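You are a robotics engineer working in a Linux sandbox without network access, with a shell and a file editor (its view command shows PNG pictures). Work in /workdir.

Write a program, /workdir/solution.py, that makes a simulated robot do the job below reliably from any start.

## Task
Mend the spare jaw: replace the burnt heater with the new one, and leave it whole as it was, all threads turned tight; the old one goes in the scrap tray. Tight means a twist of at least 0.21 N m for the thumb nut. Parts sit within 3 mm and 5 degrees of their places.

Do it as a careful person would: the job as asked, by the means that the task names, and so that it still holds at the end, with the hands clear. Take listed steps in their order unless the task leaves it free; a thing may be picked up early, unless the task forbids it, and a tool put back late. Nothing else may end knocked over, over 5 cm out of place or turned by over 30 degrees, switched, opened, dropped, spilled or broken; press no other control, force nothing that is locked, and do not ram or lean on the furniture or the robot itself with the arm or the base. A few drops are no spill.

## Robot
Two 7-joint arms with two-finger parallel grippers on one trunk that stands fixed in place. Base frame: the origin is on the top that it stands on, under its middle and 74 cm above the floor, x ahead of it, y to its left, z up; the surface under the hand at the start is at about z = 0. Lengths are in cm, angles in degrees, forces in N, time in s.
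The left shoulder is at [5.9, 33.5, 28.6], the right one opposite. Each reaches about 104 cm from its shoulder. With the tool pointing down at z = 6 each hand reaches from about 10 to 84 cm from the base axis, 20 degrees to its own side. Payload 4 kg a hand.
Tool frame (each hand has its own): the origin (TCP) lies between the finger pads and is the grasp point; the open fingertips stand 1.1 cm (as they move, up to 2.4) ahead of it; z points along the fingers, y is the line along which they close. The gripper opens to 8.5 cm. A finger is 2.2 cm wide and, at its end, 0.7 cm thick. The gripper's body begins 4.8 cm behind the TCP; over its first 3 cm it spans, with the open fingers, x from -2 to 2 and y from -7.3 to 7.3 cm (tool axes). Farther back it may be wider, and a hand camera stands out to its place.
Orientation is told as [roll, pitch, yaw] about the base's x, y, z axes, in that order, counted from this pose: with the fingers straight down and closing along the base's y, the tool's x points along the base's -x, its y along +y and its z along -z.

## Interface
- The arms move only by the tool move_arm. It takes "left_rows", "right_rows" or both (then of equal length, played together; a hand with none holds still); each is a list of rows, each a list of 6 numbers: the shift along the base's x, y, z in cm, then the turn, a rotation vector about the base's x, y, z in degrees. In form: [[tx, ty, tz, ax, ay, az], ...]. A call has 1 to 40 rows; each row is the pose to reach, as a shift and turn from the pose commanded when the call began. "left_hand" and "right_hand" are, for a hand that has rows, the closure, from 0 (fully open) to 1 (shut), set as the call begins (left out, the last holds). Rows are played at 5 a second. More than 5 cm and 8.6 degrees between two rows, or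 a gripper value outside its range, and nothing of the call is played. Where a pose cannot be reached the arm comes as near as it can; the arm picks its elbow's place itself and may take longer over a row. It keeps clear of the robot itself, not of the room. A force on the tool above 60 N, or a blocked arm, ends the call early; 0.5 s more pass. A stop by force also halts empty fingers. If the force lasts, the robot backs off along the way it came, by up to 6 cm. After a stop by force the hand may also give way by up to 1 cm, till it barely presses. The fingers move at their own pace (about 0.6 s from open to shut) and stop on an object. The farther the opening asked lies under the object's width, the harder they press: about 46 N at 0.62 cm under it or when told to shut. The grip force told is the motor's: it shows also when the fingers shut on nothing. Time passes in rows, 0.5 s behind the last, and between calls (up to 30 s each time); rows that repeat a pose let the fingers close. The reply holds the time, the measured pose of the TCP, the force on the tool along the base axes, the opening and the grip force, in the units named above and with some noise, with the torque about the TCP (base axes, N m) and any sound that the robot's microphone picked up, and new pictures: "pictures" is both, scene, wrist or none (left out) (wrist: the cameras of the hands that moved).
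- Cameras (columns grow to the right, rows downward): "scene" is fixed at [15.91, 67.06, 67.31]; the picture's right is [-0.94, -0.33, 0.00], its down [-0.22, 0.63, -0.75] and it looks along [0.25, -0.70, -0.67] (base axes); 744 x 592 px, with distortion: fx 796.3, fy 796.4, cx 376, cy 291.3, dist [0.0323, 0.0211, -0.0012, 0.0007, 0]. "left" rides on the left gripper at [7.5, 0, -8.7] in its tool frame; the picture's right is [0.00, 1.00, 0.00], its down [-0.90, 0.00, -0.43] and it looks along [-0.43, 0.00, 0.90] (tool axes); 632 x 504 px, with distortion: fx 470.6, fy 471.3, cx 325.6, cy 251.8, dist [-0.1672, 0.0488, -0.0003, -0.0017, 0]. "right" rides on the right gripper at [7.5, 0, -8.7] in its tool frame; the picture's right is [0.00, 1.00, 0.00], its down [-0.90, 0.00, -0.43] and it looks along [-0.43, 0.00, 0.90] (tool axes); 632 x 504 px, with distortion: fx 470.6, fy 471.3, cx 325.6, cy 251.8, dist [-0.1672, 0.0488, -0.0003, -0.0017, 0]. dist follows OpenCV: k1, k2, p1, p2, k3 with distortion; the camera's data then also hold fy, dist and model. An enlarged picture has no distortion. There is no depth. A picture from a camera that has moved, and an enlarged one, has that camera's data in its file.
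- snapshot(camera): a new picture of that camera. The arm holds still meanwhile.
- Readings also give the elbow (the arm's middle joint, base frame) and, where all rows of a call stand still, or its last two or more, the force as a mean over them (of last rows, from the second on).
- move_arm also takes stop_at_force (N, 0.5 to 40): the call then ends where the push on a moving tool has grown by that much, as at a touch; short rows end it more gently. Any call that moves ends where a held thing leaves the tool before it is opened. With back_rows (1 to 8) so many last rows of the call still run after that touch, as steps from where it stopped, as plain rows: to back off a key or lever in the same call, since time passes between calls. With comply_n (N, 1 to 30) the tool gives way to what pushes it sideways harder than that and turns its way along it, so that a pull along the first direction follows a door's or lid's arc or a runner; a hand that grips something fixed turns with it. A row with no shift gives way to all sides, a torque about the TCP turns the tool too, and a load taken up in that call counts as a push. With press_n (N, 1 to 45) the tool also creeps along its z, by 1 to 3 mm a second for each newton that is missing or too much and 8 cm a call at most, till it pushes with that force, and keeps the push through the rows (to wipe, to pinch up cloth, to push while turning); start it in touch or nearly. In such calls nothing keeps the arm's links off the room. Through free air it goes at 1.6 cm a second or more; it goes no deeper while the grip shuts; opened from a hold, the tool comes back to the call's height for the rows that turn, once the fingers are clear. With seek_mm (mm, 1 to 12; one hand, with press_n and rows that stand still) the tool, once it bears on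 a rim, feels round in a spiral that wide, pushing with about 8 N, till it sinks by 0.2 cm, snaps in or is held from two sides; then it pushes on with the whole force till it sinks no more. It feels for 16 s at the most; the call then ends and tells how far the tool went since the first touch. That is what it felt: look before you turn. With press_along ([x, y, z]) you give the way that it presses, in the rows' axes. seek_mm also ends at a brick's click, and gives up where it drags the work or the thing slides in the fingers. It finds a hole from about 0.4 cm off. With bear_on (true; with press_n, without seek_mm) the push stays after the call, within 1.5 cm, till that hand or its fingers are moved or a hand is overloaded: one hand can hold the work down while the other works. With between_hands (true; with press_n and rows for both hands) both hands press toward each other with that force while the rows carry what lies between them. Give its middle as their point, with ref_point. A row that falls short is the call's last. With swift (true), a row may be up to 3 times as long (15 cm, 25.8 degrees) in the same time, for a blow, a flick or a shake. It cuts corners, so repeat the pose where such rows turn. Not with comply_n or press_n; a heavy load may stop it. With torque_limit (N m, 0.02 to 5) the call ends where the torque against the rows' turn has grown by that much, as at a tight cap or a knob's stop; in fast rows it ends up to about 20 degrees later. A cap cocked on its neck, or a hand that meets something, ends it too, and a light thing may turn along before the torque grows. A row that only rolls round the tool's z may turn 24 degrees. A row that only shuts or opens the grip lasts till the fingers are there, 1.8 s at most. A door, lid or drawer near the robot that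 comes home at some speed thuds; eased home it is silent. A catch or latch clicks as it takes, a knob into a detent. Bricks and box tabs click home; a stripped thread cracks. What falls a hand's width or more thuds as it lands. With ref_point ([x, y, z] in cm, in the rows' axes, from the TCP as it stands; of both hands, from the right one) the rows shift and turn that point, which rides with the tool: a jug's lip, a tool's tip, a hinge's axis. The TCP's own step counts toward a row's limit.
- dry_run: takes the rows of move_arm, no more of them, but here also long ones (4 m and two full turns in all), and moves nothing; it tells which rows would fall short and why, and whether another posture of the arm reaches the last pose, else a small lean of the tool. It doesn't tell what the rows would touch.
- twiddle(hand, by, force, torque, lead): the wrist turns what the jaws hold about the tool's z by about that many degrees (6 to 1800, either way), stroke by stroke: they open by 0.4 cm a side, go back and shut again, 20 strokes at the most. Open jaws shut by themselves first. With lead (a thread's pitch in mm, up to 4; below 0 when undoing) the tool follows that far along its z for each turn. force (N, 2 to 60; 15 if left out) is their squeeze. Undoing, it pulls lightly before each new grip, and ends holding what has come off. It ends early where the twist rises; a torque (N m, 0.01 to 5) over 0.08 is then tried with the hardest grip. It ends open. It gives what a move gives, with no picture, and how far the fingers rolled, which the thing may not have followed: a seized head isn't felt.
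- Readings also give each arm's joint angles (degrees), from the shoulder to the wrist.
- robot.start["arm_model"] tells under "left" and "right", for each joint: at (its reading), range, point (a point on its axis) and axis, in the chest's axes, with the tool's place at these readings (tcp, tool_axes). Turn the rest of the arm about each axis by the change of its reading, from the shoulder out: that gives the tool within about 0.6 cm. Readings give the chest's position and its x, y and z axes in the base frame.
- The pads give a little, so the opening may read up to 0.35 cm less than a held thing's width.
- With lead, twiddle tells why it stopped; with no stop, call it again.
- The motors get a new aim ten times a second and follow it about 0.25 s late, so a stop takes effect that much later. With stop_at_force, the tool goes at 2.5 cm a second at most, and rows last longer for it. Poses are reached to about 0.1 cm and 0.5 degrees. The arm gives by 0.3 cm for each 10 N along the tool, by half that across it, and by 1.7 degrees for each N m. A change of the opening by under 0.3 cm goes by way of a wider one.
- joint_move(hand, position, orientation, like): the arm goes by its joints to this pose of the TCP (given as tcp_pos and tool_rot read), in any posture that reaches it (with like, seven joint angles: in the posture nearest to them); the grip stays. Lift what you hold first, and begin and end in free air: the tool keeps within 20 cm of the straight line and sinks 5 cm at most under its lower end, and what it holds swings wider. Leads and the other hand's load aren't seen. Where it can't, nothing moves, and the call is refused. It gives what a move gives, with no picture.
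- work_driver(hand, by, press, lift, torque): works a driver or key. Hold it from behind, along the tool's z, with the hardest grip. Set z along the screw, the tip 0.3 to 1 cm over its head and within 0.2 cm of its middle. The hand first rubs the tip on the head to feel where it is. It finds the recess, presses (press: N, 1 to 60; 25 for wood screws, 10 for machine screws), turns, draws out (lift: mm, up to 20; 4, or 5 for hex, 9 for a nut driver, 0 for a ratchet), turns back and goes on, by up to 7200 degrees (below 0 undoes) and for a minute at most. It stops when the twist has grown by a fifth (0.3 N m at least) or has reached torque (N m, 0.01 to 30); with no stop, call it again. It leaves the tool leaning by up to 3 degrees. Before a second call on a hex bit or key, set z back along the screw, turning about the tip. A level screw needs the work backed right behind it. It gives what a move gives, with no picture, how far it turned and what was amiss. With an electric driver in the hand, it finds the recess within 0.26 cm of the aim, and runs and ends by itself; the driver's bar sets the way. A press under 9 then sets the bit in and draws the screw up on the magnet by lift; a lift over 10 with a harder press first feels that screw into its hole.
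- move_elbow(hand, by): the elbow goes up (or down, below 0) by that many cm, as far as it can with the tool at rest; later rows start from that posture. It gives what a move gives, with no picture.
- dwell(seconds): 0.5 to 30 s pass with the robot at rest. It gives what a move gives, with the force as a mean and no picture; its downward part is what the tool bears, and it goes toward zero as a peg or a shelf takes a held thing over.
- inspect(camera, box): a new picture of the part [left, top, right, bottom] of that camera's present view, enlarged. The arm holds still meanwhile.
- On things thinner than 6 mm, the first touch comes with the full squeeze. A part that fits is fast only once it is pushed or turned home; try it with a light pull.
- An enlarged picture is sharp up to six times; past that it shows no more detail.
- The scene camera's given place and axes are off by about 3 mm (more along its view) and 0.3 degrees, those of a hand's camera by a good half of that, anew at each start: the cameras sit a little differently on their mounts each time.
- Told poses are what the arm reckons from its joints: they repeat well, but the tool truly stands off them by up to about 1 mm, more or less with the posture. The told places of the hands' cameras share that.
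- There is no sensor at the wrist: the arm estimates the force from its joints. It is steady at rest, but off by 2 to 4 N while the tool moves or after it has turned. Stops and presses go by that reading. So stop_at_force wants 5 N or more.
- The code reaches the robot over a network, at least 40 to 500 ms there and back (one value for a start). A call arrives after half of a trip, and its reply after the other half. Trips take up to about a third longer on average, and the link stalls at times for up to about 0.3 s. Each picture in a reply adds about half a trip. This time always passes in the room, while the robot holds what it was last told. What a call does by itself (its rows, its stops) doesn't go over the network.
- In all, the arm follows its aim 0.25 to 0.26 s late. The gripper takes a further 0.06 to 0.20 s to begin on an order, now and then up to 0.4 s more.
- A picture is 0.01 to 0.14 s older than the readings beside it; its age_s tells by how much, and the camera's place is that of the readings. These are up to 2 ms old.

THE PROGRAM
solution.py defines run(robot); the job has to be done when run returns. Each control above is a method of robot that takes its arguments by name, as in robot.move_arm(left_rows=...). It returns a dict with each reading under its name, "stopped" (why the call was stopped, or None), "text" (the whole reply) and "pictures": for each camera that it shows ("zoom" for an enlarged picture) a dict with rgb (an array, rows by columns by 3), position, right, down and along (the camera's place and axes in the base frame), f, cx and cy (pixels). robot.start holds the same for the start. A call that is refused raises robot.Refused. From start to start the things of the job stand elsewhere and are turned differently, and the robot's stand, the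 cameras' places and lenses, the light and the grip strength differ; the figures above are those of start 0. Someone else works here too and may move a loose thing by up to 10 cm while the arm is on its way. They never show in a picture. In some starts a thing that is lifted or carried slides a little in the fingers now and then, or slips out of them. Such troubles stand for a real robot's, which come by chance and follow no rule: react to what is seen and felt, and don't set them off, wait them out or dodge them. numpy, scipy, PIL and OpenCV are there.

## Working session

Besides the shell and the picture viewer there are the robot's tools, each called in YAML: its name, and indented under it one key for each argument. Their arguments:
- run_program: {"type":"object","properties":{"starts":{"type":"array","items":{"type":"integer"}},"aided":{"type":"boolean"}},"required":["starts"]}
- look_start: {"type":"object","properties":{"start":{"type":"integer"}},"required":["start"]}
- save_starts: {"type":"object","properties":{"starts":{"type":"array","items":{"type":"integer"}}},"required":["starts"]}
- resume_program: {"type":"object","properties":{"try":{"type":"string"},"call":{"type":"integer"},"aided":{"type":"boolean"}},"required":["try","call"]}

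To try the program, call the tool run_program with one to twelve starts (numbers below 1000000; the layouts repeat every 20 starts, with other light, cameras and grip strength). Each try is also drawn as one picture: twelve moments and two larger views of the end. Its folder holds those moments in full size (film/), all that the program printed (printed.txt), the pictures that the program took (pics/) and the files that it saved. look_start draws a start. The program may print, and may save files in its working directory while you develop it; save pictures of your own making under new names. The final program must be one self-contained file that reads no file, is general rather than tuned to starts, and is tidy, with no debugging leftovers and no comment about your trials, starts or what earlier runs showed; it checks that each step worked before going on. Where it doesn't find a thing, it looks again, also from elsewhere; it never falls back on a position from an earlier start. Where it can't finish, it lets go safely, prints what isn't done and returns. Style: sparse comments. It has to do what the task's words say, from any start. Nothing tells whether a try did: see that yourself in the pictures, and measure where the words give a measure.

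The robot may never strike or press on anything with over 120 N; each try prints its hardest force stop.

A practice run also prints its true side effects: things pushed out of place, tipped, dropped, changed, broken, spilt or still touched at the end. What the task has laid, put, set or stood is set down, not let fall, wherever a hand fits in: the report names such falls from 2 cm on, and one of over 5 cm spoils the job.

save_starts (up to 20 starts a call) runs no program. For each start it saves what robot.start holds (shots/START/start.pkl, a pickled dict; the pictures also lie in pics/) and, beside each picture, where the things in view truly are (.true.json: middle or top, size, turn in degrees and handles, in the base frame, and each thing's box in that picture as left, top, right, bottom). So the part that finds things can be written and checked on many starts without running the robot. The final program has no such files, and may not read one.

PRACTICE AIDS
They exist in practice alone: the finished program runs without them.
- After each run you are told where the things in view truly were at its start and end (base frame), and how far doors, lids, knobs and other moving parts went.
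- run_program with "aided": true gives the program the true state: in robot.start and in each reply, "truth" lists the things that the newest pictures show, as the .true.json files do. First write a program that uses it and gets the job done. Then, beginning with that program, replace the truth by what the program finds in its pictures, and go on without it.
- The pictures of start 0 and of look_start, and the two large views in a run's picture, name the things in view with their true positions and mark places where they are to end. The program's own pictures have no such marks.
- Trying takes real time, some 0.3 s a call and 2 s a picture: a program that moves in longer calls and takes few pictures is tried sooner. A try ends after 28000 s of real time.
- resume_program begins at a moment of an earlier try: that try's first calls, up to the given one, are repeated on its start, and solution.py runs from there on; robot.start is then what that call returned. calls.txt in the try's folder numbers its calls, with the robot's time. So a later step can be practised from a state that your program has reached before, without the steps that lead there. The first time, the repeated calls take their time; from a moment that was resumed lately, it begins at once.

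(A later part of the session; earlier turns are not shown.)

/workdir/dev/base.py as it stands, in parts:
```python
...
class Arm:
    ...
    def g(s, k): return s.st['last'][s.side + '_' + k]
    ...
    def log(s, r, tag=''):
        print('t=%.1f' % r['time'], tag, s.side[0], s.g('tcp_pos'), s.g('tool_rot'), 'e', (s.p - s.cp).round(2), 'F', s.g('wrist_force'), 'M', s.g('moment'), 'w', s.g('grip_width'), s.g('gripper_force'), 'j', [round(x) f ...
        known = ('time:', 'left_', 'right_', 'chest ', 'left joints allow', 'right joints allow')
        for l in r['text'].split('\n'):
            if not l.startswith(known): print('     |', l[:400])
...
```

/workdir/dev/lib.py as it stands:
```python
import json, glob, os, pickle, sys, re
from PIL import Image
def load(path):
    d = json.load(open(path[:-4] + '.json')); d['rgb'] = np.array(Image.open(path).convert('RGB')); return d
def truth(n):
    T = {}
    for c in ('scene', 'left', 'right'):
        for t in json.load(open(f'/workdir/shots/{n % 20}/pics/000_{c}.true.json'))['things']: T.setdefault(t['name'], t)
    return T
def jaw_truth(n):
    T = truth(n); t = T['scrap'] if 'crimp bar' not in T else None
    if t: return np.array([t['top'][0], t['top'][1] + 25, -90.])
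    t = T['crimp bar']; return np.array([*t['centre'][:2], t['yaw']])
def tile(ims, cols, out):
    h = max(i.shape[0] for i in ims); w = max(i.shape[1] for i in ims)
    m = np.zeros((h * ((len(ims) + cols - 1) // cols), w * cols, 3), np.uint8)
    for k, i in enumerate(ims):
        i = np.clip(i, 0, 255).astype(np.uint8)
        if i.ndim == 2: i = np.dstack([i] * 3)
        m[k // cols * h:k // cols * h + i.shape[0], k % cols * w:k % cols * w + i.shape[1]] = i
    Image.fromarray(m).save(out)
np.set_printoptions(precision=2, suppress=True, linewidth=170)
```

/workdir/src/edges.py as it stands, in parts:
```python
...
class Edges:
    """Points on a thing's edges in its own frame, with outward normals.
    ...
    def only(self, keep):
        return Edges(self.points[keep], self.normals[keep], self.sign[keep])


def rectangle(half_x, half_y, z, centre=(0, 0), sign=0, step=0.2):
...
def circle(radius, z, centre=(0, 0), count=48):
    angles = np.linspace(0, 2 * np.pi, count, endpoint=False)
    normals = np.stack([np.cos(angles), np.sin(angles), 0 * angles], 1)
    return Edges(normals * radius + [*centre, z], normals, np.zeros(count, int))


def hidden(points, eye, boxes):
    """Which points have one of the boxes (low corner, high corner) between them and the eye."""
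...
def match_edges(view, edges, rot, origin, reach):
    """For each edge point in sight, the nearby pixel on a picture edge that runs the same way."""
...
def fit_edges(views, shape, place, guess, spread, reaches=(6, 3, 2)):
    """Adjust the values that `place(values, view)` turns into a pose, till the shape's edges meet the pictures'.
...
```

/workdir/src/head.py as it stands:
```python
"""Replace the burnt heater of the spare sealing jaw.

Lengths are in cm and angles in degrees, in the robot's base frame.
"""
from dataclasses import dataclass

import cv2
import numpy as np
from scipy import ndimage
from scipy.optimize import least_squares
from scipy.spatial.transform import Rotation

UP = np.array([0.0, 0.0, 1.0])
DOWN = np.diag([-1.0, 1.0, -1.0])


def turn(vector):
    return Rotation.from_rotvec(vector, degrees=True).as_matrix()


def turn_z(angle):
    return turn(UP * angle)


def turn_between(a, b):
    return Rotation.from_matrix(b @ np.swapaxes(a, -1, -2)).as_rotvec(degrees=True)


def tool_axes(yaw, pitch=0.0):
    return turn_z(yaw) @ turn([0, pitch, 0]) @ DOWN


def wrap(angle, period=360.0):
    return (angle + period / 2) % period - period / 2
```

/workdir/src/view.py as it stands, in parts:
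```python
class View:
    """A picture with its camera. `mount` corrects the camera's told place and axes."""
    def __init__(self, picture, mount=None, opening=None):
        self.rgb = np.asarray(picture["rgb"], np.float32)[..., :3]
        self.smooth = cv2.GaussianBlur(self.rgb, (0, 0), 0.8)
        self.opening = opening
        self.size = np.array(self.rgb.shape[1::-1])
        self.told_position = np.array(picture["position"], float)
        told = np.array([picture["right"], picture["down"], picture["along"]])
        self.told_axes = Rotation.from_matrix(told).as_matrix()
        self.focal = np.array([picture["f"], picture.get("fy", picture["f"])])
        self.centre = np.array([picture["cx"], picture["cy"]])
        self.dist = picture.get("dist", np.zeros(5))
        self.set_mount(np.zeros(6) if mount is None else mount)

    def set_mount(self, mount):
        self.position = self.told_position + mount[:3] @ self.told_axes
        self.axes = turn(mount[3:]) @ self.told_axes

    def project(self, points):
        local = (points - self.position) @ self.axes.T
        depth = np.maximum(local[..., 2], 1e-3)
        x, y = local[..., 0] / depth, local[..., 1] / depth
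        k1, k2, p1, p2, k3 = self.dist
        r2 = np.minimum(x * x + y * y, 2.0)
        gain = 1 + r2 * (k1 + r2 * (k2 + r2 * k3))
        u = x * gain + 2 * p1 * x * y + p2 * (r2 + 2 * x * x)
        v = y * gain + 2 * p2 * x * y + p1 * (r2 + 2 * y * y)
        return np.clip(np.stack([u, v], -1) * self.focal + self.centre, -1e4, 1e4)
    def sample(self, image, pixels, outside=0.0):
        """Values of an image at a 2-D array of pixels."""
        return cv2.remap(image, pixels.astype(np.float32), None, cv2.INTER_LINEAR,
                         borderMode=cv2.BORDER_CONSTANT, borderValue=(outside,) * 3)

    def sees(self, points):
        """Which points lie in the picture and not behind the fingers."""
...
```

View /workdir/pics/m1.png

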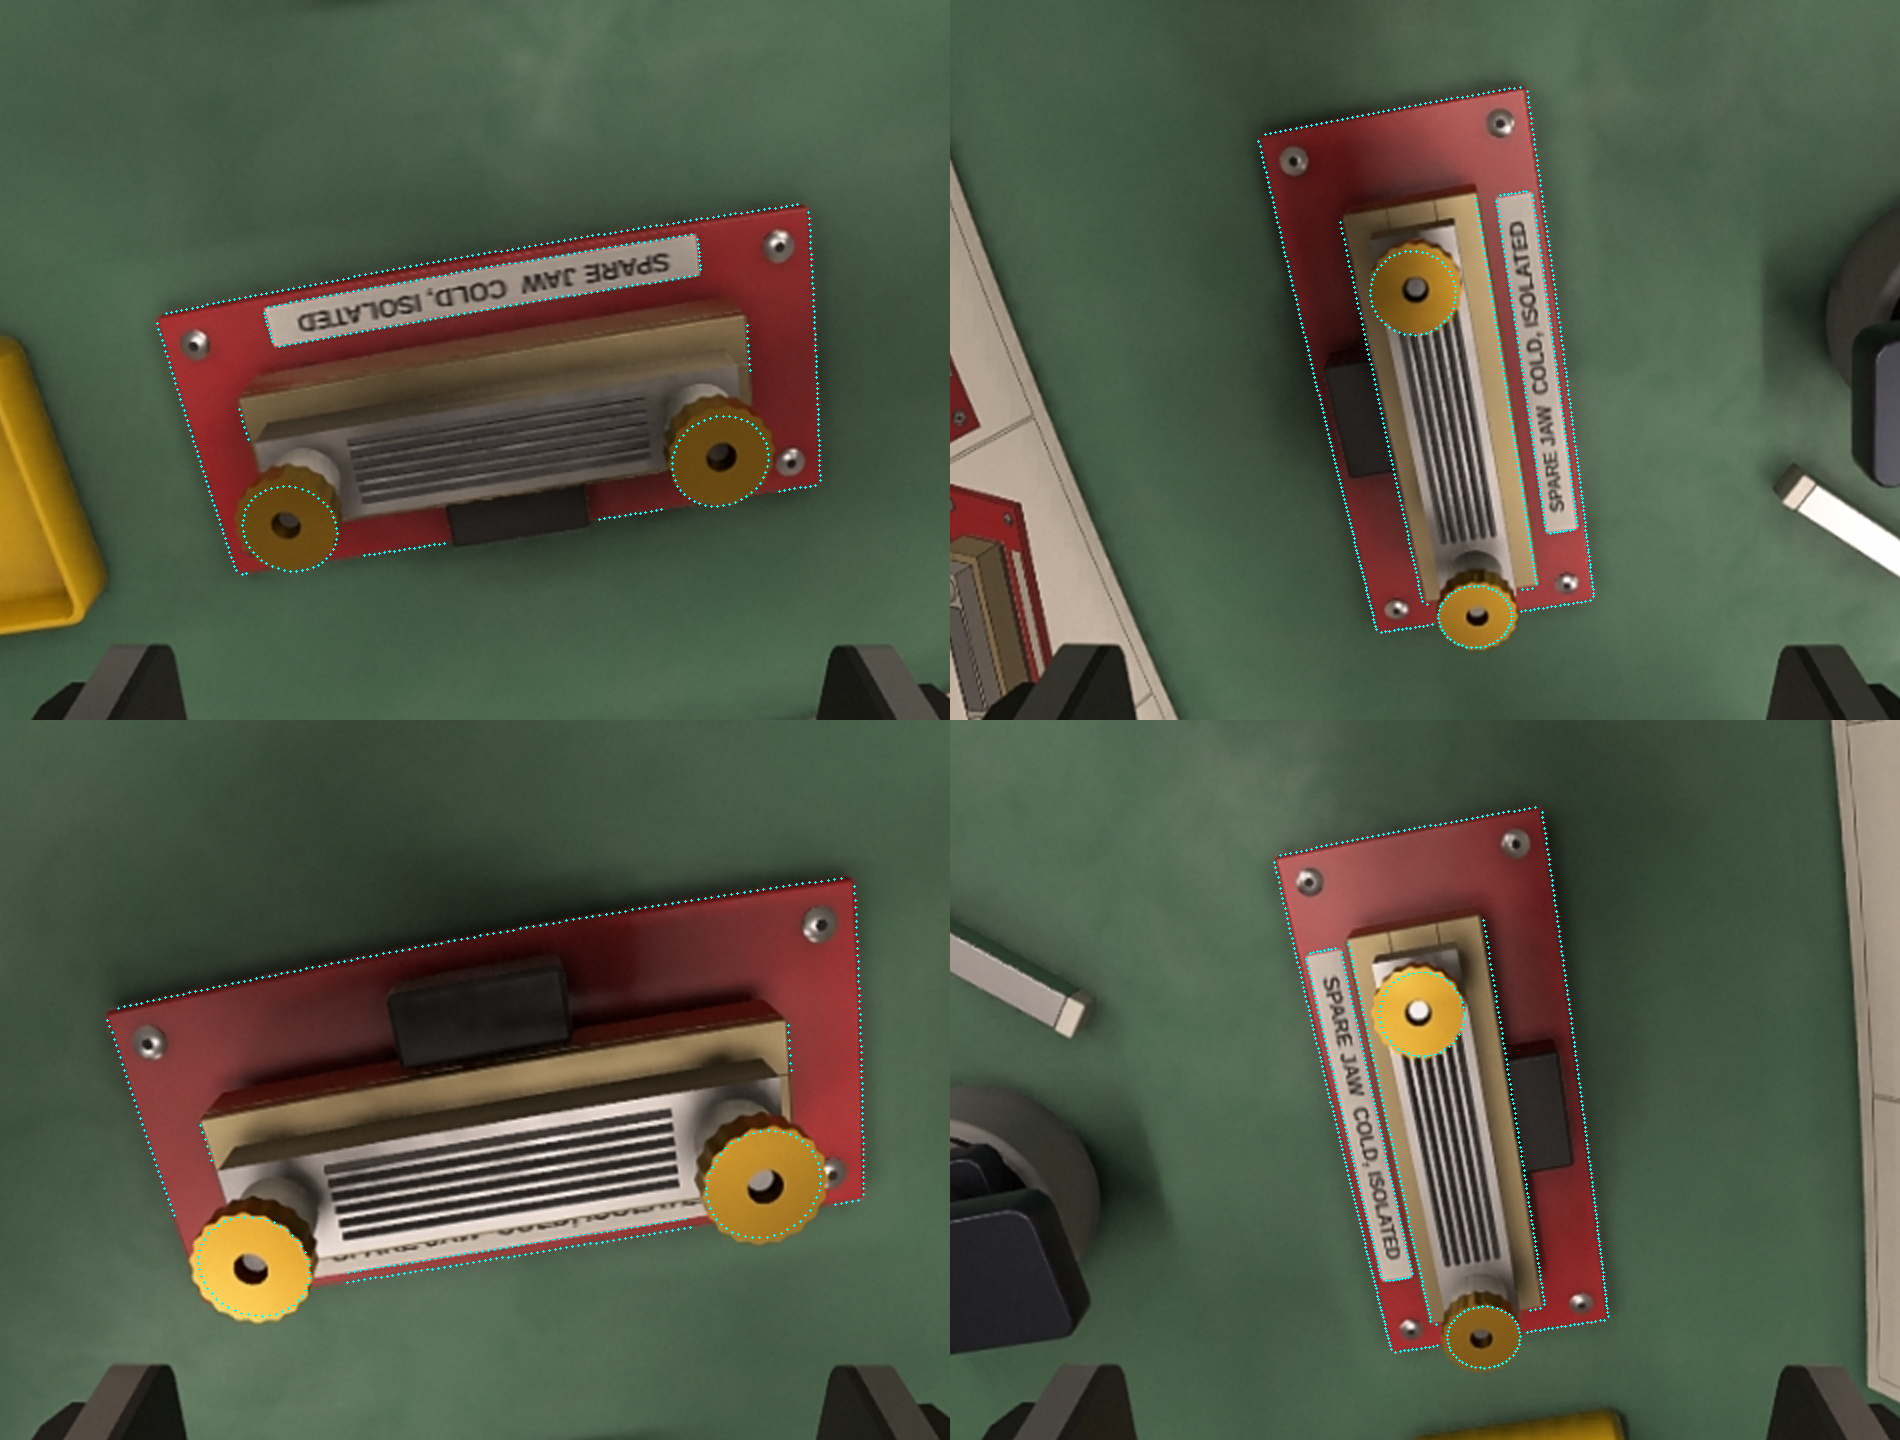

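```bash
cd /workdir; cat > /tmp/t.py <<'E'
exec(''.join(open(f).read() for f in ('src/head.py','src/view.py','src/edges.py','dev/lib.py')))
names='px py pc pz lx ly lc lz bx by bz nr nz hr'.split()
d0=np.array([11.6,5.3,0.15,0.6,7.65,0.72,-4.05,0.6,8.35,2.5,4.0,1.45,9.0,.38])
def unit(hx,hy): 
    r=rectangle(hx,hy,0); return r.points/[hx,hy,1], r.normals
U=[unit(11.6,5.3),unit(7.65,.72),unit(8.35,2.5)]
def allpts(d,eye):
    px,py,pc,pz,lx,ly,lc,lz,bx,by,bz,nr,nz,hr=d
    P=U[0][0]*[px,py,1]+[0,pc,pz]
    P[((eye-U[0][0]*[11.6,5.3,1])*U[0][1]).sum(1)>0,2]=0
    e=Edges(P,U[0][1],np.full(len(P),-1))
    P=U[1][0]*[lx,ly,1]+[0,lc,lz]; e=e+Edges(P,U[1][1],np.full(len(P),1))
    P=U[2][0]*[bx,by,1]+[0,0,bz]; e=e+Edges(P,U[2][1],np.full(len(P),1))
    for s in (-6.2,6.2): e=e+circle(nr,nz,(s,0))+circle(hr,nz,(s,0),24)
    return e
n0,n1,n2=[len(u[0]) for u in U]
grp=np.r_[[0]*n0,[1]*n1,[2]*n2,[3]*48,[4]*24,[3]*48,[4]*24]
boxes=[((-8.3,-2.45,0),(8.3,2.45,3.9)),((-2.7,2.5,0),(2.7,4.7,3)),((-7.7,-1.7,4),(7.7,1.7,6.1))]+[((s-1.6,-1.6,5),(s+1.6,1.6,9.1)) for s in (-6.2,6.2)]
sets=[]
for d in sorted(glob.glob('runs/010_*')):
    n=int(d.split('start')[1])
    for side in ('left','right'):
        fs=sorted(glob.glob(f'{d}/pics/*_{side}.png'))[-4:]
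        sets.append([n,side,[View(load(f),None,8.5) for f in fs],np.r_[jaw_truth(n),np.zeros(6)]])
def place(x,v):
    v.set_mount(x[3:9]); return turn_z(x[2]),np.array([x[0],x[1],0])
sp=np.array([.1,.1,.2,.2,.2,.2,.2,.2,.2]); d=d0.copy()
dsp=np.ones(len(d))*1; dsp[[10,12]]=.001
for it,reach in enumerate((8,6,4,3,2,2,2,2)):
    N=len(d)+9*len(sets); H=np.zeros((N,N)); g=np.zeros(N); res=[]
    for k,(n,side,vs,x) in enumerate(sets):
        M=[]
        for v in vs:
            R,o=place(x,v); eye=(v.position-o)@R; e=allpts(d,eye)
            keep=((grp>2)|~hidden(e.points,eye,boxes))&((grp!=2)|(((eye-e.points)*e.normals).sum(1)<0))&v.sees(e.points@R.T+o)
            m=match_edges(v,e.only(keep),R,o,reach); M.append((keep,eye,m))
        def r(z):
            out=[]
            for v,(keep,eye,m) in zip(vs,M):
                R,o=place(z[:9],v); out.append(((v.project(allpts(z[9:],eye).points[keep]@R.T+o)-m[1])*m[2]).sum(1))
            return np.concatenate(out)
        z=np.r_[x,d]; r0=r(z); Jm=np.stack([(r(z+1e-4*e)-r0)/1e-4 for e in np.eye(len(z))],1)
        w=np.concatenate([m[2][3] for m in M])/(1+(r0/(reach/4))**2)
        idx=np.r_[len(d)+9*k+np.arange(9),np.arange(len(d))]
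        H[np.ix_(idx,idx)]+=Jm.T@(Jm*w[:,None]); g[idx]+=Jm.T@(w*r0)
        i=idx[:9]; H[i,i]+=10/sp**2; g[i]+=10*(x-np.r_[jaw_truth(n),np.zeros(6)])/sp**2
        res.append((r0,np.concatenate([grp[m[0]] for m in M])))
    i=np.arange(len(d)); H[i,i]+=1/dsp**2; g[i]+=(d-d0)/dsp**2
    s=-np.linalg.solve(H,g); d+=s[:len(d)]
    for k,S in enumerate(sets): S[3]=S[3]+s[len(d)+9*k:len(d)+9*k+9]
print(dict(zip(names,d.round(3).tolist())))
for (n,side,vs,x),(r0,gg) in zip(sets,res): print(n,side,x[:3]-jaw_truth(n),x[3:],np.array([np.median(abs(r0[gg==i])) for i in range(5)]))
print(np.mean([s[3][3:] for s in sets[::2]],0),np.mean([s[3][3:] for s in sets[1::2]],0))
E
python3 /tmp/t.py
```

```text
{'px': 11.495, 'py': 5.236, 'pc': 0.239, 'pz': 0.737, 'lx': 7.532, 'ly': 0.715, 'lc': -3.917, 'lz': 0.789, 'bx': 8.29, 'by': 2.51, 'bz': 4.0, 'nr': 1.471, 'nz': 8.999, 'hr': 0.419}
204 left [-0.11  0.05  0.04] [ 0.07  0.08  0.2  -0.1  -0.13 -0.08] [0.27 0.22 0.32 0.44 0.44]
204 right [-0.04  0.04 -0.07] [ 0.04 -0.03  0.03  0.18  0.1  -0.01] [0.3  0.07 0.32 0.33 0.27]
205 left [ 0.01  0.03 -0.08] [-0.02 -0.1  -0.09  0.03 -0.1   0.04] [0.22 0.11 0.33 0.31 0.2 ]
205 right [ 0.04 -0.02  0.03] [ 0.18 -0.07  0.27 -0.13 -0.07 -0.03] [0.26 0.21 0.4  0.31 0.32]
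206 left [ 0.01 -0.02  0.04] [ 0.2  -0.07 -0.1   0.06 -0.02 -0.05] [0.18 0.13 0.45 0.31 0.22]
206 right [ 0.   -0.02  0.07] [-0.08 -0.21 -0.1   0.08  0.01 -0.1 ] [0.22 0.25 0.32 0.38 0.32]
210 left [ 0.02 -0.05  0.1 ] [ 0.02 -0.06  0.05  0.11  0.07 -0.06] [0.22 0.13 0.35 0.38 0.28]
210 right [-0.13 -0.07  0.04] [ 0.01  0.14 -0.1  -0.17  0.05  0.04] [0.25 0.24 0.33 0.32 0.21]
211 left [0.01 0.02 0.04] [-0.15 -0.1   0.03  0.01 -0.1  -0.11] [0.24 0.12 0.35 0.3  0.18]
211 right [-0.09  0.01  0.06] [ 0.02  0.06 -0.29 -0.04 -0.07 -0.02] [0.25 0.22 0.35 0.33 0.28]
213 left [-0.05  0.   -0.03] [-0.11 -0.07  0.21  0.07 -0.02  0.08] [0.32 0.24 0.44 0.39 0.35]
213 right [-0.    0.06 -0.06] [ 0.06  0.09 -0.09  0.04 -0.19  0.05] [0.23 0.18 0.39 0.32 0.29]
214 left [-0.12 -0.06 -0.1 ] [ 0.02 -0.17 -0.08  0.   -0.12  0.09] [0.26 0.12 0.2  0.33 0.21]
214 right [-0.15  0.05  0.  ] [-0.03  0.    0.19  0.13 -0.11  0.01] [0.27 0.09 0.23 0.35 0.26]
215 left [-0.04  0.11  0.03] [-0.03 -0.08  0.   -0.04 -0.07 -0.  ] [0.29 0.15 0.41 0.31 0.28]
215 right [0.04 0.06 0.05] [ 0.06 -0.15 -0.48 -0.1  -0.   -0.08] [0.23 0.24 0.38 0.32 0.3 ]
[ 0.   -0.07  0.03  0.02 -0.06 -0.01] [ 0.03 -0.02 -0.07 -0.   -0.04 -0.02]
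```

```bash
cd /workdir
cat > /tmp/t.py <<'E'
exec(''.join(open(f).read() for f in ('src/head.py','src/view.py','src/edges.py','dev/lib.py')))
def feat(rgb):
    s=cv2.GaussianBlur(rgb,(0,0),1.0)+6
    L=np.log(s); return L[...,1]-L[...,0], L[...,1]-L[...,2], s
out=[]
fs=[f'shots/{i}/pics/000_scene.png' for i in range(20)]+[sorted(glob.glob(d+'/pics/*_left.png'))[2] for d in sorted(glob.glob('runs/0[01][08]_*'))]+[sorted(glob.glob(d+'/pics/*_right.png'))[2] for d in sorted(glob.glob('runs/010_*'))]
for f in fs:
    a,b,s=feat(np.array(Image.open(f).convert('RGB'),np.float32))
    g=(a>0.15)&(b>0)
    w=(s.min(2)>np.percentile(s.min(2),97))
    print(f[-32:],'%.2f'%g.mean(),np.percentile(a[g],[3,50,97]),np.percentile(b[g],[3,50,97]),'G',np.percentile(s[...,1][g],[1,50,99]).round(),'white',np.median(a[w]).round(2),np.median(b[w]).round(2))
E
python3 /tmp/t.py
```

```text
shots/0/pics/000_scene.png 0.47 [0.29 0.34 0.38] [0.17 0.19 0.21] G [ 63. 111. 125.] white -0.02 0.05
shots/1/pics/000_scene.png 0.32 [0.25 0.35 0.4 ] [0.13 0.17 0.2 ] G [ 53. 113. 136.] white 0.0 0.02
shots/2/pics/000_scene.png 0.46 [0.27 0.33 0.38] [0.15 0.19 0.21] G [ 75. 127. 155.] white -0.02 0.05
shots/3/pics/000_scene.png 0.28 [0.25 0.39 0.43] [0.14 0.19 0.2 ] G [ 65. 126. 148.] white 0.02 0.04
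shots/4/pics/000_scene.png 0.47 [0.3  0.37 0.41] [0.15 0.18 0.2 ] G [ 54. 117. 135.] white 0.02 0.02
shots/5/pics/000_scene.png 0.37 [0.24 0.33 0.37] [0.16 0.2  0.22] G [ 63. 124. 143.] white -0.02 0.0
shots/6/pics/000_scene.png 0.38 [0.23 0.32 0.37] [0.16 0.21 0.23] G [ 46. 109. 133.] white -0.02 0.04
shots/7/pics/000_scene.png 0.18 [0.23 0.34 0.37] [0.14 0.18 0.2 ] G [ 61. 116. 137.] white -0.01 0.02
shots/8/pics/000_scene.png 0.41 [0.25 0.29 0.32] [0.24 0.26 0.27] G [ 91. 145. 163.] white -0.0 0.06
shots/9/pics/000_scene.png 0.25 [0.24 0.35 0.38] [0.16 0.21 0.23] G [ 59. 109. 124.] white -0.01 0.01
shots/10/pics/000_scene.png 0.35 [0.22 0.28 0.32] [0.23 0.25 0.27] G [ 52.  89. 103.] white -0.07 0.04
shots/11/pics/000_scene.png 0.32 [0.25 0.34 0.38] [0.16 0.2  0.22] G [ 54. 116. 141.] white -0.01 0.03
shots/12/pics/000_scene.png 0.40 [0.27 0.36 0.4 ] [0.14 0.19 0.21] G [ 72. 120. 146.] white 0.01 -0.01
shots/13/pics/000_scene.png 0.42 [0.24 0.29 0.34] [0.22 0.25 0.27] G [ 84. 156. 179.] white -0.01 0.05
shots/14/pics/000_scene.png 0.48 [0.28 0.33 0.37] [0.21 0.23 0.25] G [ 54. 110. 126.] white -0.03 0.08
shots/15/pics/000_scene.png 0.40 [0.27 0.35 0.38] [0.15 0.18 0.19] G [ 71. 132. 151.] white -0.01 -0.02
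shots/16/pics/000_scene.png 0.36 [0.25 0.35 0.39] [0.18 0.23 0.25] G [ 60. 100. 124.] white -0.0 0.03
shots/17/pics/000_scene.png 0.33 [0.24 0.3  0.34] [0.18 0.21 0.23] G [ 52. 127. 158.] white -0.03 0.04
shots/18/pics/000_scene.png 0.33 [0.25 0.36 0.4 ] [0.1  0.16 0.18] G [ 66. 121. 137.] white 0.01 -0.03
shots/19/pics/000_scene.png 0.36 [0.24 0.36 0.41] [0.18 0.24 0.27] G [ 68. 124. 147.] white 0.01 0.05
uns/008_start0/pics/005_left.png 0.72 [0.21 0.35 0.39] [0.12 0.17 0.19] G [ 33. 124. 147.] white 0.02 0.01
ns/008_start20/pics/005_left.png 0.70 [0.23 0.3  0.34] [0.18 0.22 0.25] G [ 67. 136. 163.] white -0.02 0.06
ns/008_start40/pics/005_left.png 0.70 [0.23 0.33 0.38] [0.11 0.16 0.19] G [ 45. 143. 172.] white 0.0 0.01
ns/008_start42/pics/005_left.png 0.65 [0.22 0.29 0.34] [0.16 0.2  0.23] G [ 61. 130. 150.] white -0.03 0.07
ns/008_start43/pics/005_left.png 0.67 [0.21 0.29 0.34] [0.17 0.21 0.23] G [ 44. 144. 165.] white -0.02 0.07
ns/008_start48/pics/005_left.png 0.66 [0.22 0.27 0.31] [0.18 0.22 0.24] G [ 62. 139. 163.] white -0.04 0.06
ns/008_start60/pics/005_left.png 0.69 [0.23 0.31 0.35] [0.17 0.21 0.23] G [ 58. 125. 154.] white -0.01 0.05
ns/008_start62/pics/005_left.png 0.64 [0.21 0.28 0.33] [0.18 0.22 0.24] G [ 62. 131. 154.] white -0.04 0.08
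ns/008_start63/pics/005_left.png 0.56 [0.29 0.35 0.4 ] [0.16 0.2  0.22] G [ 80. 150. 174.] white 0.0 0.03
ns/008_start68/pics/005_left.png 0.67 [0.23 0.32 0.37] [0.09 0.14 0.17] G [ 35. 129. 155.] white -0.01 0.0
s/010_start204/pics/011_left.png 0.73 [0.2  0.27 0.33] [0.18 0.22 0.26] G [ 91. 146. 176.] white -0.0 0.05
s/010_start205/pics/011_left.png 0.57 [0.18 0.22 0.27] [0.2  0.23 0.25] G [ 56. 103. 133.] white -0.08 0.1
s/010_start206/pics/011_left.png 0.61 [0.21 0.27 0.31] [0.25 0.28 0.31] G [ 49. 104. 132.] white -0.03 0.12
s/010_start210/pics/011_left.png 0.60 [0.18 0.25 0.3 ] [0.22 0.26 0.28] G [ 48.  95. 121.] white -0.08 0.09
s/010_start211/pics/011_left.png 0.61 [0.23 0.29 0.34] [0.15 0.18 0.21] G [ 58. 113. 142.] white -0.03 0.05
s/010_start213/pics/011_left.png 0.61 [0.26 0.35 0.4 ] [0.11 0.16 0.18] G [ 59. 116. 152.] white 0.02 0.0
s/010_start214/pics/011_left.png 0.73 [0.22 0.28 0.34] [0.16 0.19 0.22] G [ 67. 118. 148.] white -0.03 0.04
s/010_start215/pics/012_left.png 0.53 [0.18 0.23 0.29] [0.19 0.22 0.24] G [ 52. 109. 131.] white -0.08 0.09
/010_start204/pics/081_right.png 0.74 [0.26 0.32 0.39] [0.16 0.21 0.24] G [ 63. 137. 162.] white 0.01 0.05
/010_start205/pics/080_right.png 0.61 [0.21 0.26 0.32] [0.18 0.21 0.23] G [ 58. 111. 126.] white -0.05 0.08
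/010_start206/pics/081_right.png 0.63 [0.21 0.28 0.32] [0.24 0.27 0.3 ] G [ 62. 112. 127.] white -0.02 0.09
/010_start210/pics/082_right.png 0.62 [0.2  0.29 0.34] [0.17 0.21 0.24] G [ 54. 107. 140.] white -0.02 0.05
/010_start211/pics/081_right.png 0.61 [0.24 0.3  0.35] [0.15 0.19 0.22] G [ 60. 116. 138.] white -0.01 0.05
/010_start213/pics/081_right.png 0.63 [0.24 0.32 0.37] [0.15 0.19 0.22] G [ 66. 122. 155.] white -0.01 0.04
/010_start214/pics/081_right.png 0.76 [0.22 0.38 0.44] [0.1  0.17 0.2 ] G [ 36. 100. 126.] white 0.05 0.03
/010_start215/pics/084_right.png 0.55 [0.2  0.26 0.31] [0.19 0.23 0.25] G [ 81. 139. 164.] white -0.06 0.09
```

```bash
cd /workdir; cat > src/things.py <<'E'
STUD = 6.2
PLATE = (11.5, 5.24)
TRAY = (8.0, 5.5)
TRAY_FLOOR = 0.5


@dataclass(frozen=True)
class Kind:
    """A sort of loose part. Its frame has the origin under its middle and x along its length."""
    name: str
    half: tuple
    height: float
    seat: float
    bite: float
    opening: float
    bore: float = 0.0
    dark: bool = False

    @property
    def round(self):
        return self.half[0] == self.half[1]

    def edges(self, eye):
        if self.round:
            return circle(self.half[0], self.height) + circle(self.bore, self.height, count=32)
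        edges = rectangle(*self.half, self.height, step=0.3)
        if self.bore:
            return edges + circle(self.bore, self.height, (STUD, 0), 24) + circle(self.bore, self.height, (-STUD, 0), 24)
        ends = edges.only(edges.normals[:, 0] != 0)
        seams = Edges(ends.points - 0.8 * ends.normals, ends.normals, ends.sign)
        facing = (edges.normals[:, 0] != 0) & (((eye - edges.points) * edges.normals).sum(1) > 0.5)
        edges.points[facing, 2] = 0
        return edges + seams


NUT = Kind("thumb nut", (1.47, 1.47), 1.6, seat=7.4, bite=0.2, opening=4.2, bore=0.42)
SLEEVE = Kind("spacer sleeve", (1.05, 1.05), 1.6, seat=5.8, bite=0.45, opening=3.6, bore=0.47)
BAR = Kind("crimp bar", (7.5, 1.5), 1.8, seat=4.0, bite=0.45, opening=4.4, bore=0.47)
HEATER = Kind("new heater", (4.5, 0.8), 1.6, seat=3.5, bite=0.8, opening=3.0)
BURNT = Kind("burnt heater", (4.5, 0.8), 1.6, seat=3.5, bite=0.8, opening=3.0, dark=True)

JAW_BLOCKS = [((-8.25, -2.45, 0), (8.25, 2.45, 3.9)), ((-2.7, 2.5, 0), (2.7, 4.7, 3.0)),
              ((-7.7, -1.7, 4), (7.7, 1.7, 6.1)),
              ((-STUD - 1.6, -1.6, 5), (-STUD + 1.6, 1.6, 9.1)), ((STUD - 1.6, -1.6, 5), (STUD + 1.6, 1.6, 9.1))]


def jaw_edges(eye):
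    """The fixed edges of the jaw: its red plate, the label on it and the brass body."""
    plate = rectangle(*PLATE, 0.74, (0, 0.24), sign=-1)
    plate.points[((eye - plate.points) * plate.normals).sum(1) > 0, 2] = 0
    body = rectangle(8.29, 2.51, 4.0, sign=1)
    body = body.only(((eye - body.points) * body.normals).sum(1) < 0)
    edges = plate + rectangle(7.53, 0.715, 0.79, (0, -3.92), sign=1) + body
    return edges.only(~hidden(edges.points, eye, JAW_BLOCKS))


E
cat > src/find.py <<'E'
def search(view, evidence, z, half, centre, radius, cell, band, is_round=False):
    """Where a level rectangle or disc of high evidence, with low evidence round it, best fits.

    Gives up to four (score, x, y, yaw), the best first; a perfect fit scores 1.
    """
    span = np.arange(-radius - half[0] - band[1], radius + half[0] + band[1], cell)
    x, y = np.meshgrid(span + centre[0], span + centre[1])
    points = np.stack([x, y, np.full_like(x, z)], -1)
    plan = view.sample(evidence, view.project(points)) * view.sees(points)
    count = int((np.hypot(*half) + band[1]) / cell) + 1
    u, v = np.meshgrid(*[np.arange(-count, count + 1) * cell] * 2)
    best, best_yaw = np.full(x.shape, -1.0), np.zeros(x.shape)
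    for yaw in [0] if is_round else range(0, 180, 5):
        local = np.stack([u, v], -1) @ turn_z(yaw)[:2, :2]
        depth = np.hypot(u, v) - half[0] if is_round else (np.abs(local) - half).max(-1)
        inside, outside = depth < 0, (depth > band[0]) & (depth < band[1])
        kernel = (inside / inside.sum() - outside / outside.sum()) / 2
        score = cv2.filter2D(plan.astype(np.float32), -1, kernel, borderType=cv2.BORDER_CONSTANT)
        best_yaw[score > best] = yaw
        best = np.maximum(best, score)
    best[np.hypot(x - centre[0], y - centre[1]) > radius] = -1
    peaks = np.argwhere((best == ndimage.maximum_filter(best, int(3 / cell))) & (best > 0.3))
    return sorted(((best[i, j], x[i, j], y[i, j], best_yaw[i, j]) for i, j in peaks), reverse=True)[:4]


def flat(values, z=0.0):
    return turn_z(values[2]), np.array([values[0], values[1], z])


def fit_jaw(views, guess):
    """The jaw's (x, y, yaw) from a rough guess that may be end for end, and how well it fits."""
    fits = []
    for flip in (0, 180):
        start = snap(views[0], jaw_edges, np.add(guess, [0, 0, flip]), 0.0, 1.0, 4)
        fits.append(fit_edges(views, jaw_edges, lambda values, _: flat(values), start, np.array([1, 1, 3]), (8, 4, 2)))
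    return max(fits, key=lambda fit: fit[1])


def snap(view, shape, guess, z, span, swing):
    """The (x, y, yaw) near a guess at which the shape lies on the most edges."""
    shifts = np.stack(np.meshgrid(*[np.linspace(-span, span, 21)] * 2, [0]), -1).reshape(-1, 1, 3)
    best = (-1.0, guess)
    for yaw in guess[2] + np.arange(-swing, swing + 0.1):
        rot, origin = flat([*guess[:2], yaw], z)
        edges = shape((view.position - origin) @ rot)
        points = edges.points @ rot.T + origin
        across = view.project(points + 0.01 * edges.normals @ rot.T) - view.project(points)
        across /= np.linalg.norm(across, axis=1, keepdims=True)
        pixels = view.project(points + shifts)
        slope = view.sample(view.smooth, pixels + across) - view.sample(view.smooth, pixels - across)
        strength = np.linalg.norm(slope, axis=2)
        score = (strength / (strength + 20) * view.sees(points + shifts)).mean(1)
        best = max(best, (score.max(), np.r_[guess[:2] + shifts[score.argmax(), 0, :2], yaw]), key=lambda b: b[0])
    return best[1]


def part_candidates(view, kind, centre, radius, z=0.0):
    evidence = (1 - 2 * view.table) * (1 if kind.dark else view.lit)
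    cell = 0.1 if kind.round and radius < 20 else 0.2
    return search(view, evidence, z + kind.height, kind.half, centre, radius, cell, (0.3, 1.1), kind.round)


def fit_part(view, kind, guess, z=0.0, span=0.6):
    """A standing part's (x, y, yaw) near a guess, and how well it fits."""
    start = snap(view, kind.edges, np.array(guess, float), z, span, 0 if kind.round else 4)
    spread = np.array([0.3, 0.3, 0.01 if kind.round else 3])
    values, quality = fit_edges([view], kind.edges, lambda values, _: flat(values, z), start, spread, (3, 2, 2))
    rot, origin = flat(values, z)
    in_sight = view.sees(kind.edges(UP * 100).points @ rot.T + origin).mean()
    return values, quality * min(1.0, in_sight / 0.9)


E
python3 - <<'E'
s=open('/workdir/src/view.py').read()
s=s.replace('''        self.set_mount(np.zeros(6) if mount is None else mount)
''','''        self.set_mount(np.zeros(6) if mount is None else mount)
        self.sort_colours()

    def sort_colours(self):
        """Rate each pixel, from 0 to 1, as green table top, as red, as yellow and as lit."""
        red, green, blue = np.log(self.smooth + 6).transpose(2, 0, 1)
        tint = np.stack([green - red, green - blue, green])
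        greenish = (tint[0] > 0.15) & (tint[1] > 0) & (tint[1] < 0.4)
        usual = np.median(tint[:, greenish], 1) if greenish.mean() > 0.02 else np.array([0.32, 0.2, 4.7])
        over_red, over_blue, light = tint - usual[:, None, None].astype(np.float32)
        self.lit = ramp(light, -1.1, -0.8)
        self.table = ramp(over_red, -0.22, -0.14) * ramp(-np.abs(over_blue), -0.3, -0.2)
        self.red = ramp(-over_red, 0.6, 0.75) * ramp(-over_blue, -0.1, 0.05)
        self.yellow = ramp(over_blue, 0.4, 0.6) * ramp(-over_red, 0.3, 0.4)
''')
open('/workdir/src/view.py','w').write(s+'\n\n')
s=open('/workdir/src/head.py').read()
s+='''def ramp(values, low, high):
    return np.clip((values - low) / (high - low), 0, 1)


'''
open('/workdir/src/head.py','w').write(s)
open('/workdir/src/edges.py','a').write('\n\n')
E
cat > dev/pre.py <<'E'
exec(''.join(open('/workdir/'+f).read() for f in ('src/head.py','src/view.py','src/edges.py','src/things.py','src/find.py','dev/lib.py')))
import time
E
cat > /tmp/t.py <<'E'
exec(open('dev/pre.py').read())
def show(c,T): return ' '.join('%.2f(%.1f,%.0f)'%(s,np.hypot(x-T[0],y-T[1]),wrap(a-T[2],180)) for s,x,y,a in c[:2])
ims=[]
for n in range(20):
    T=truth(n); J=jaw_truth(n); line=f'{n:2d} '
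    v=View(load(f'shots/{n}/pics/000_scene.png'))
    t=time.time()
    line+=' J '+show(search(v,v.red-v.table,0.8,PLATE,(40,0),55,0.4,(0.4,2.0)),J)
    line+=' | T '+show(search(v,v.yellow-v.table,2.0,TRAY,(40,0),55,0.4,(1.0,2.5)),[*T['scrap']['top'][:2],J[2]])
    if 'new heater' in T: line+=' | H '+show(part_candidates(v,HEATER,(40,0),50),[*T['new heater']['centre'][:2],T['new heater']['yaw']])
    print(line,round(time.time()-t,1))
    if n in (7,8,10,13): ims.append(np.dstack([v.red+v.yellow,v.table*.6*v.lit+v.yellow,1-v.lit])*255)
for d in sorted(glob.glob('runs/010_*'))[:5]:
    n=int(d.split('start')[1]); T=truth(n); J=jaw_truth(n)
    H={10:(14.5,24.7,93),11:(4.9,18.5,89)}.get(n%20) or [*T['new heater']['centre'][:2],T['new heater']['yaw']]
    for f in sorted(glob.glob(d+'/pics/*_left.png'))[1:4]:
        v=View(load(f),None,8.5)
        c=search(v,v.red-v.table,0.8,PLATE,(40,0),55,0.4,(0.4,2.0))
        line=f'{n} J '+show(c,J)
        if c: x,q=fit_jaw([v],c[0][1:]); line+=' fit %s %.2f'%(wrap(x-J),q)
        line+=' | T '+show(search(v,v.yellow-v.table,2.0,TRAY,(40,0),55,0.4,(1.0,2.5)),[*T['scrap']['top'][:2],J[2]])
        c=part_candidates(v,HEATER,(40,0),50)
        line+=' | H '+show(c,H)+' q '+' '.join('%.2f'%fit_part(v,HEATER,k[1:])[1] for k in c[:2])
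        print(line)
    if n in (204,205): ims.append(np.dstack([v.red+v.yellow,v.table*.6*v.lit+v.yellow,1-v.lit])*255)
tile([i[::2,::2] for i in ims],3,'pics/m1.png')
E
python3 /tmp/t.py
```

```text
 0  J 0.67(0.9,0) 0.40(25.9,0) | T 0.82(1.8,5) 0.78(2.2,5) | H 0.92(0.4,-2) 0.60(34.4,-62) 1.3
 1  J 0.60(0.9,0) 0.36(39.5,-20) | T 0.67(1.7,5) 0.63(4.3,-90) | H 0.94(1.0,0) 0.54(31.8,-85) 1.3
 2  J 0.69(0.6,0) 0.37(47.3,15) | T 1.00(1.1,0) 0.45(21.9,0) | H 0.98(0.5,-1) 0.60(56.0,4) 1.5
 3  J 0.61(0.9,0) 0.37(26.7,0) | T 0.81(1.5,0) 0.77(2.5,0) | H 0.88(0.3,0) 0.58(26.1,-70) 1.6
 4  J 0.64(0.8,0) 0.38(5.1,0) | T 0.97(0.5,0) 0.42(19.9,-5) | H 0.92(1.5,-1) 0.58(15.1,19) 1.3
 5  J 0.59(0.5,0) 0.39(40.6,35) | T 0.67(0.7,0) 0.60(4.3,-90) | H 0.95(0.7,1) 0.55(17.9,41) 1.2
 6  J 0.68(0.2,0) 0.37(24.4,-5) | T 0.98(0.1,0) 0.45(27.7,0) | H 0.95(0.3,0) 0.57(29.9,70) 1.3
 7  J 0.43(1.4,0) 0.38(39.8,25) | T 0.93(2.2,0) 0.36(22.5,0) | H 0.53(26.5,-47) 0.52(36.2,-52) 1.3
 8  J 0.68(0.5,0) 0.41(25.3,0) | T 0.84(0.5,0) 0.44(29.5,0) | H 0.96(0.4,2) 0.57(16.3,2) 1.3
 9  J 0.42(0.6,0) 0.31(28.1,0) | T 0.76(1.1,0) 0.37(25.3,15) 0.5
10  J 0.41(3.0,0) 0.34(28.5,0) | T 0.95(1.2,0) 0.41(20.3,0) 0.5
11  J 0.62(0.2,0) 0.33(5.7,0) | T 0.59(3.3,-90) 0.56(0.9,5) | H 0.69(0.3,1) 0.53(38.5,-89) 1.3
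12  J 0.68(0.9,0) 0.34(49.4,15) | T 0.98(1.4,0) 0.45(21.7,0) | H 0.82(0.9,0) 0.60(49.1,70) 1.3
13  J 0.66(0.2,0) 0.31(35.7,20) | T 0.99(0.6,0) 0.44(22.3,0) | H 0.98(0.4,-1) 0.59(54.1,4) 1.3
14  J 0.62(0.9,0) 0.32(4.7,0) | T 0.98(0.1,0) 0.40(19.9,-5) | H 0.87(1.2,-1) 0.56(41.2,69) 1.3
15  J 0.63(0.4,0) 0.31(7.7,-90) | T 0.98(0.7,0) 0.42(22.7,0) | H 0.93(0.6,2) 0.55(15.7,62) 1.4
16  J 0.68(0.4,0) 0.38(46.9,15) | T 0.99(0.2,0) 0.45(21.9,0) | H 0.81(0.6,-2) 0.57(60.0,43) 1.3
17  J 0.41(0.7,0) | T 0.58(0.6,-5) 0.57(2.7,-90) | H 0.91(0.5,-1) 0.53(22.1,-26) 1.3
18  J 0.62(0.5,0) | T 0.95(1.0,0) 0.39(29.7,5) | H 0.56(51.5,-1) 0.54(56.1,-1) 1.3
19  J 0.66(0.7,0) 0.32(25.3,0) | T 0.99(1.1,0) 0.44(23.1,0) | H 0.98(0.7,3) 0.60(52.3,-27) 1.3
204 J 0.57(0.4,0) fit [0.31 0.09 0.1 ] 0.95 | T 0.42(28.7,0) 0.33(31.6,-90) | H 0.97(0.1,-1) 0.65(21.0,-76) q 1.00 0.47
204 J  | T  | H 0.54(45.6,29) 0.48(45.5,4) q 0.45 0.36
204 J 0.70(0.2,0) 0.32(10.9,0) fit [0.11 0.02 0.11] 0.95 | T 0.81(0.8,0) 0.40(28.7,0) | H 0.98(0.1,-1) 0.54(21.7,19) q 0.95 0.52
205 J 0.68(0.5,0) fit [ 0.05  0.15 -0.19] 0.89 | T 0.44(28.3,0) 0.42(22.3,0) | H 0.84(0.2,1) 0.71(31.9,41) q 0.86 0.43
205 J 0.68(0.4,0) 0.31(24.9,0) fit [-0.17  0.1  -0.11] 0.82 | T 0.99(0.2,0) 0.42(21.5,0) | H 0.93(0.4,1) 0.62(14.4,41) q 0.98 0.47
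205 J 0.41(0.9,0) fit [-0.27  0.16 -0.43] 0.91 | T  | H 0.62(66.2,-49) 0.61(68.1,-49) q 0.68 0.47
206 J 0.66(0.7,0) 0.36(24.4,-5) fit [0.24 0.08 0.1 ] 0.93 | T 0.42(21.7,0) 0.41(28.5,5) | H 0.96(0.6,0) 0.63(16.9,-30) q 0.98 0.43
206 J 0.67(0.2,0) 0.35(25.1,0) fit [-0.04  0.21  0.  ] 0.88 | T 0.99(0.1,0) 0.43(27.3,0) | H 0.94(0.1,0) 0.56(24.8,-20) q 0.83 0.46
206 J 0.42(0.7,0) 0.33(31.4,85) fit [0.03 0.1  0.05] 0.96 | T  | H 0.55(29.9,-25) 0.54(34.8,60) q 0.52 0.48
210 J 0.67(0.2,0) 0.36(9.7,0) fit [-0.11  0.06  0.21] 0.86 | T 0.63(0.3,0) 0.43(21.5,0) | H 0.90(0.5,2) 0.58(27.7,-3) q 0.93 0.51
210 J 0.68(0.2,0) 0.34(25.3,0) fit [-0.03 -0.09  0.17] 0.89 | T 1.00(0.6,0) 0.44(27.9,0) | H 0.88(0.5,2) 0.60(32.7,87) q 0.87 0.42
210 J 0.36(0.8,0) 0.35(2.9,-15) fit [-0.25  0.    0.16] 0.88 | T 0.42(0.9,0) 0.42(3.1,-90) | H 0.62(66.2,-3) 0.62(70.2,-3) q 0.69 0.70
211 J 0.66(0.2,0) 0.36(9.5,0) fit [-0.01  0.15  0.1 ] 0.98 | T 0.44(21.7,0) 0.42(28.5,0) | H 0.58(33.5,1) 0.55(44.2,-9) q 0.49 0.69
211 J 0.69(0.2,0) 0.34(25.1,0) fit [-0.12  0.01  0.16] 0.89 | T 1.00(0.5,0) 0.44(27.3,0) | H 0.68(44.3,-4) 0.60(43.1,-4) q 0.50 0.38
211 J 0.41(0.7,0) 0.31(28.0,80) fit [-0.26  0.13 -0.04] 1.00 | T 0.31(26.9,80) | H 0.60(75.7,1) 0.55(58.4,-9) q 0.67 0.52
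```

View /workdir/pics/m1.png

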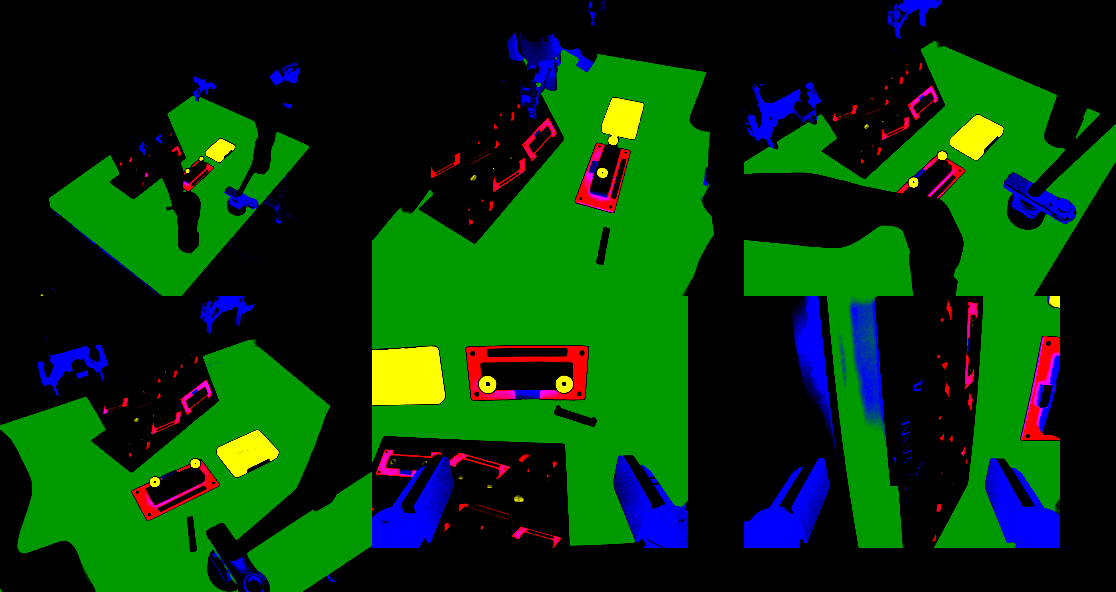

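```bash
cd /workdir; cat >> src/find.py <<'E'
def fit_held(view, kind, rot, origin):
    """How a held part lies off its expected pose: (along, across, up, pitch) in its frame, and the fit."""
    start = snap(view, kind.edges, np.array([*origin[:2], np.degrees(np.arctan2(rot[1, 0], rot[0, 0]))]),
                 origin[2], 0.5, 0)

    def place(values, _):
        return rot @ turn([0, values[3], values[4]]), origin + rot @ values[:3]

    guess = np.r_[(np.r_[start[:2], origin[2]] - origin) @ rot, 0, 0]
    spread = np.array([0.3, 0.1, 0.1, 1.0, 0.01 if kind.round else 0.5])
    return fit_edges([view], kind.edges, place, guess, spread, (6, 3, 2))


E
cat > /tmp/t.py <<'E'
exec(open('dev/pre.py').read())
K={'nut':NUT,'sleeve':SLEEVE,'bar':BAR,'new':HEATER,'burnt':BURNT}
def place(x,v):
    v.set_mount(x[3:9]); return flat(x)
res={}; ims=[]
for d in sorted(glob.glob('runs/008_*')):
    n=int(d.split('start')[1]); J=jaw_truth(n)
    vs=[View(load(f),None,8.5) for f in sorted(glob.glob(d+'/pics/*_left.png'))[1:4]]
    x,q=fit_edges(vs,jaw_edges,place,np.r_[J,np.zeros(6)],np.array([1,1,3,.15,.15,.15,.15,.15,.15]),(8,4,2,2))
    print(n,x[:3]-J,x[3:],round(q,2)); m=x[3:]; off=np.r_[x[:2]-J[:2],0]
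    snaps=[int(l.split()[0])+1 for l in open(d+'/calls.txt') if 'snapshot' in l]
    k=0
    for l in open(d+'/log.txt'):
        g=re.match(r't=([\d.]+) (.*?) ?l (\[.*?\]) (\[.*?\]) e .* w ([\d.]+) ([\d.]+) j',l)
        if g: tcp,rot,w,F=np.array(eval(g[3])),eval(g[4]),float(g[5]),float(g[6])
        g=re.match(r'\s+T (.*) (\[.*\]) (\S+) (\S+)',l)
        if not g: continue
        f=f'{d}/pics/{snaps[k]:03d}_left.png'; k+=1
        kind=[v for s,v in K.items() if s in g[1]][0]; c=np.array(eval(g[2]))+off; yaw=float(g[3])
        v=View(load(f),m,w)
        if c[2]<1.3:
            cs=part_candidates(v,kind,c[:2],12)
            cs=[s for s in cs if np.hypot(s[1]-c[0],s[2]-c[1])<2]
            if not cs: print('  none',kind.name,f,c,tcp); continue
            y,q=fit_part(v,kind,cs[0][1:])
            e=np.r_[(y[:2]-c[:2])@turn_z(rot[2])[:2,:2],0 if kind.round else wrap(y[2]-yaw,180)]
            res.setdefault(('table',kind.name),[]).append([*e,cs[0][0],q])
            if abs(e[:2]).max()>.13 or q<.6: print('  ',kind.name,f,e,cs[0][0],q)
        elif F>20:
            R=turn_z(rot[2]+180); o=c-[0,0,1.0 if kind is BAR else .8]
            y,q=fit_held(v,kind,R,o)
            res.setdefault(('held',kind.name),[]).append([*y,q])
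            if abs(y[:3]).max()>.17 or q<.5: print('  held',kind.name,f,y,round(q,2),g[4])
for k,r in res.items():
    r=np.array(r); print(k,len(r),'mean',r.mean(0),'sd',r.std(0),'min',r.min(0)[-2:])
E
python3 /tmp/t.py
```

```text
0 [-0.03  0.04 -0.13] [ 0.2  -0.09  0.57  0.24  0.05  0.04] 0.96Traceback (most recent call last):
  File "/tmp/t.py", line 20, in <module>
    v=View(load(f),m,w)
           ~~~~^^^
  File "<string>", line 347, in load
FileNotFoundError: [Errno 2] No such file or directory: 'runs/008_start0/pics/103_left.json'
```

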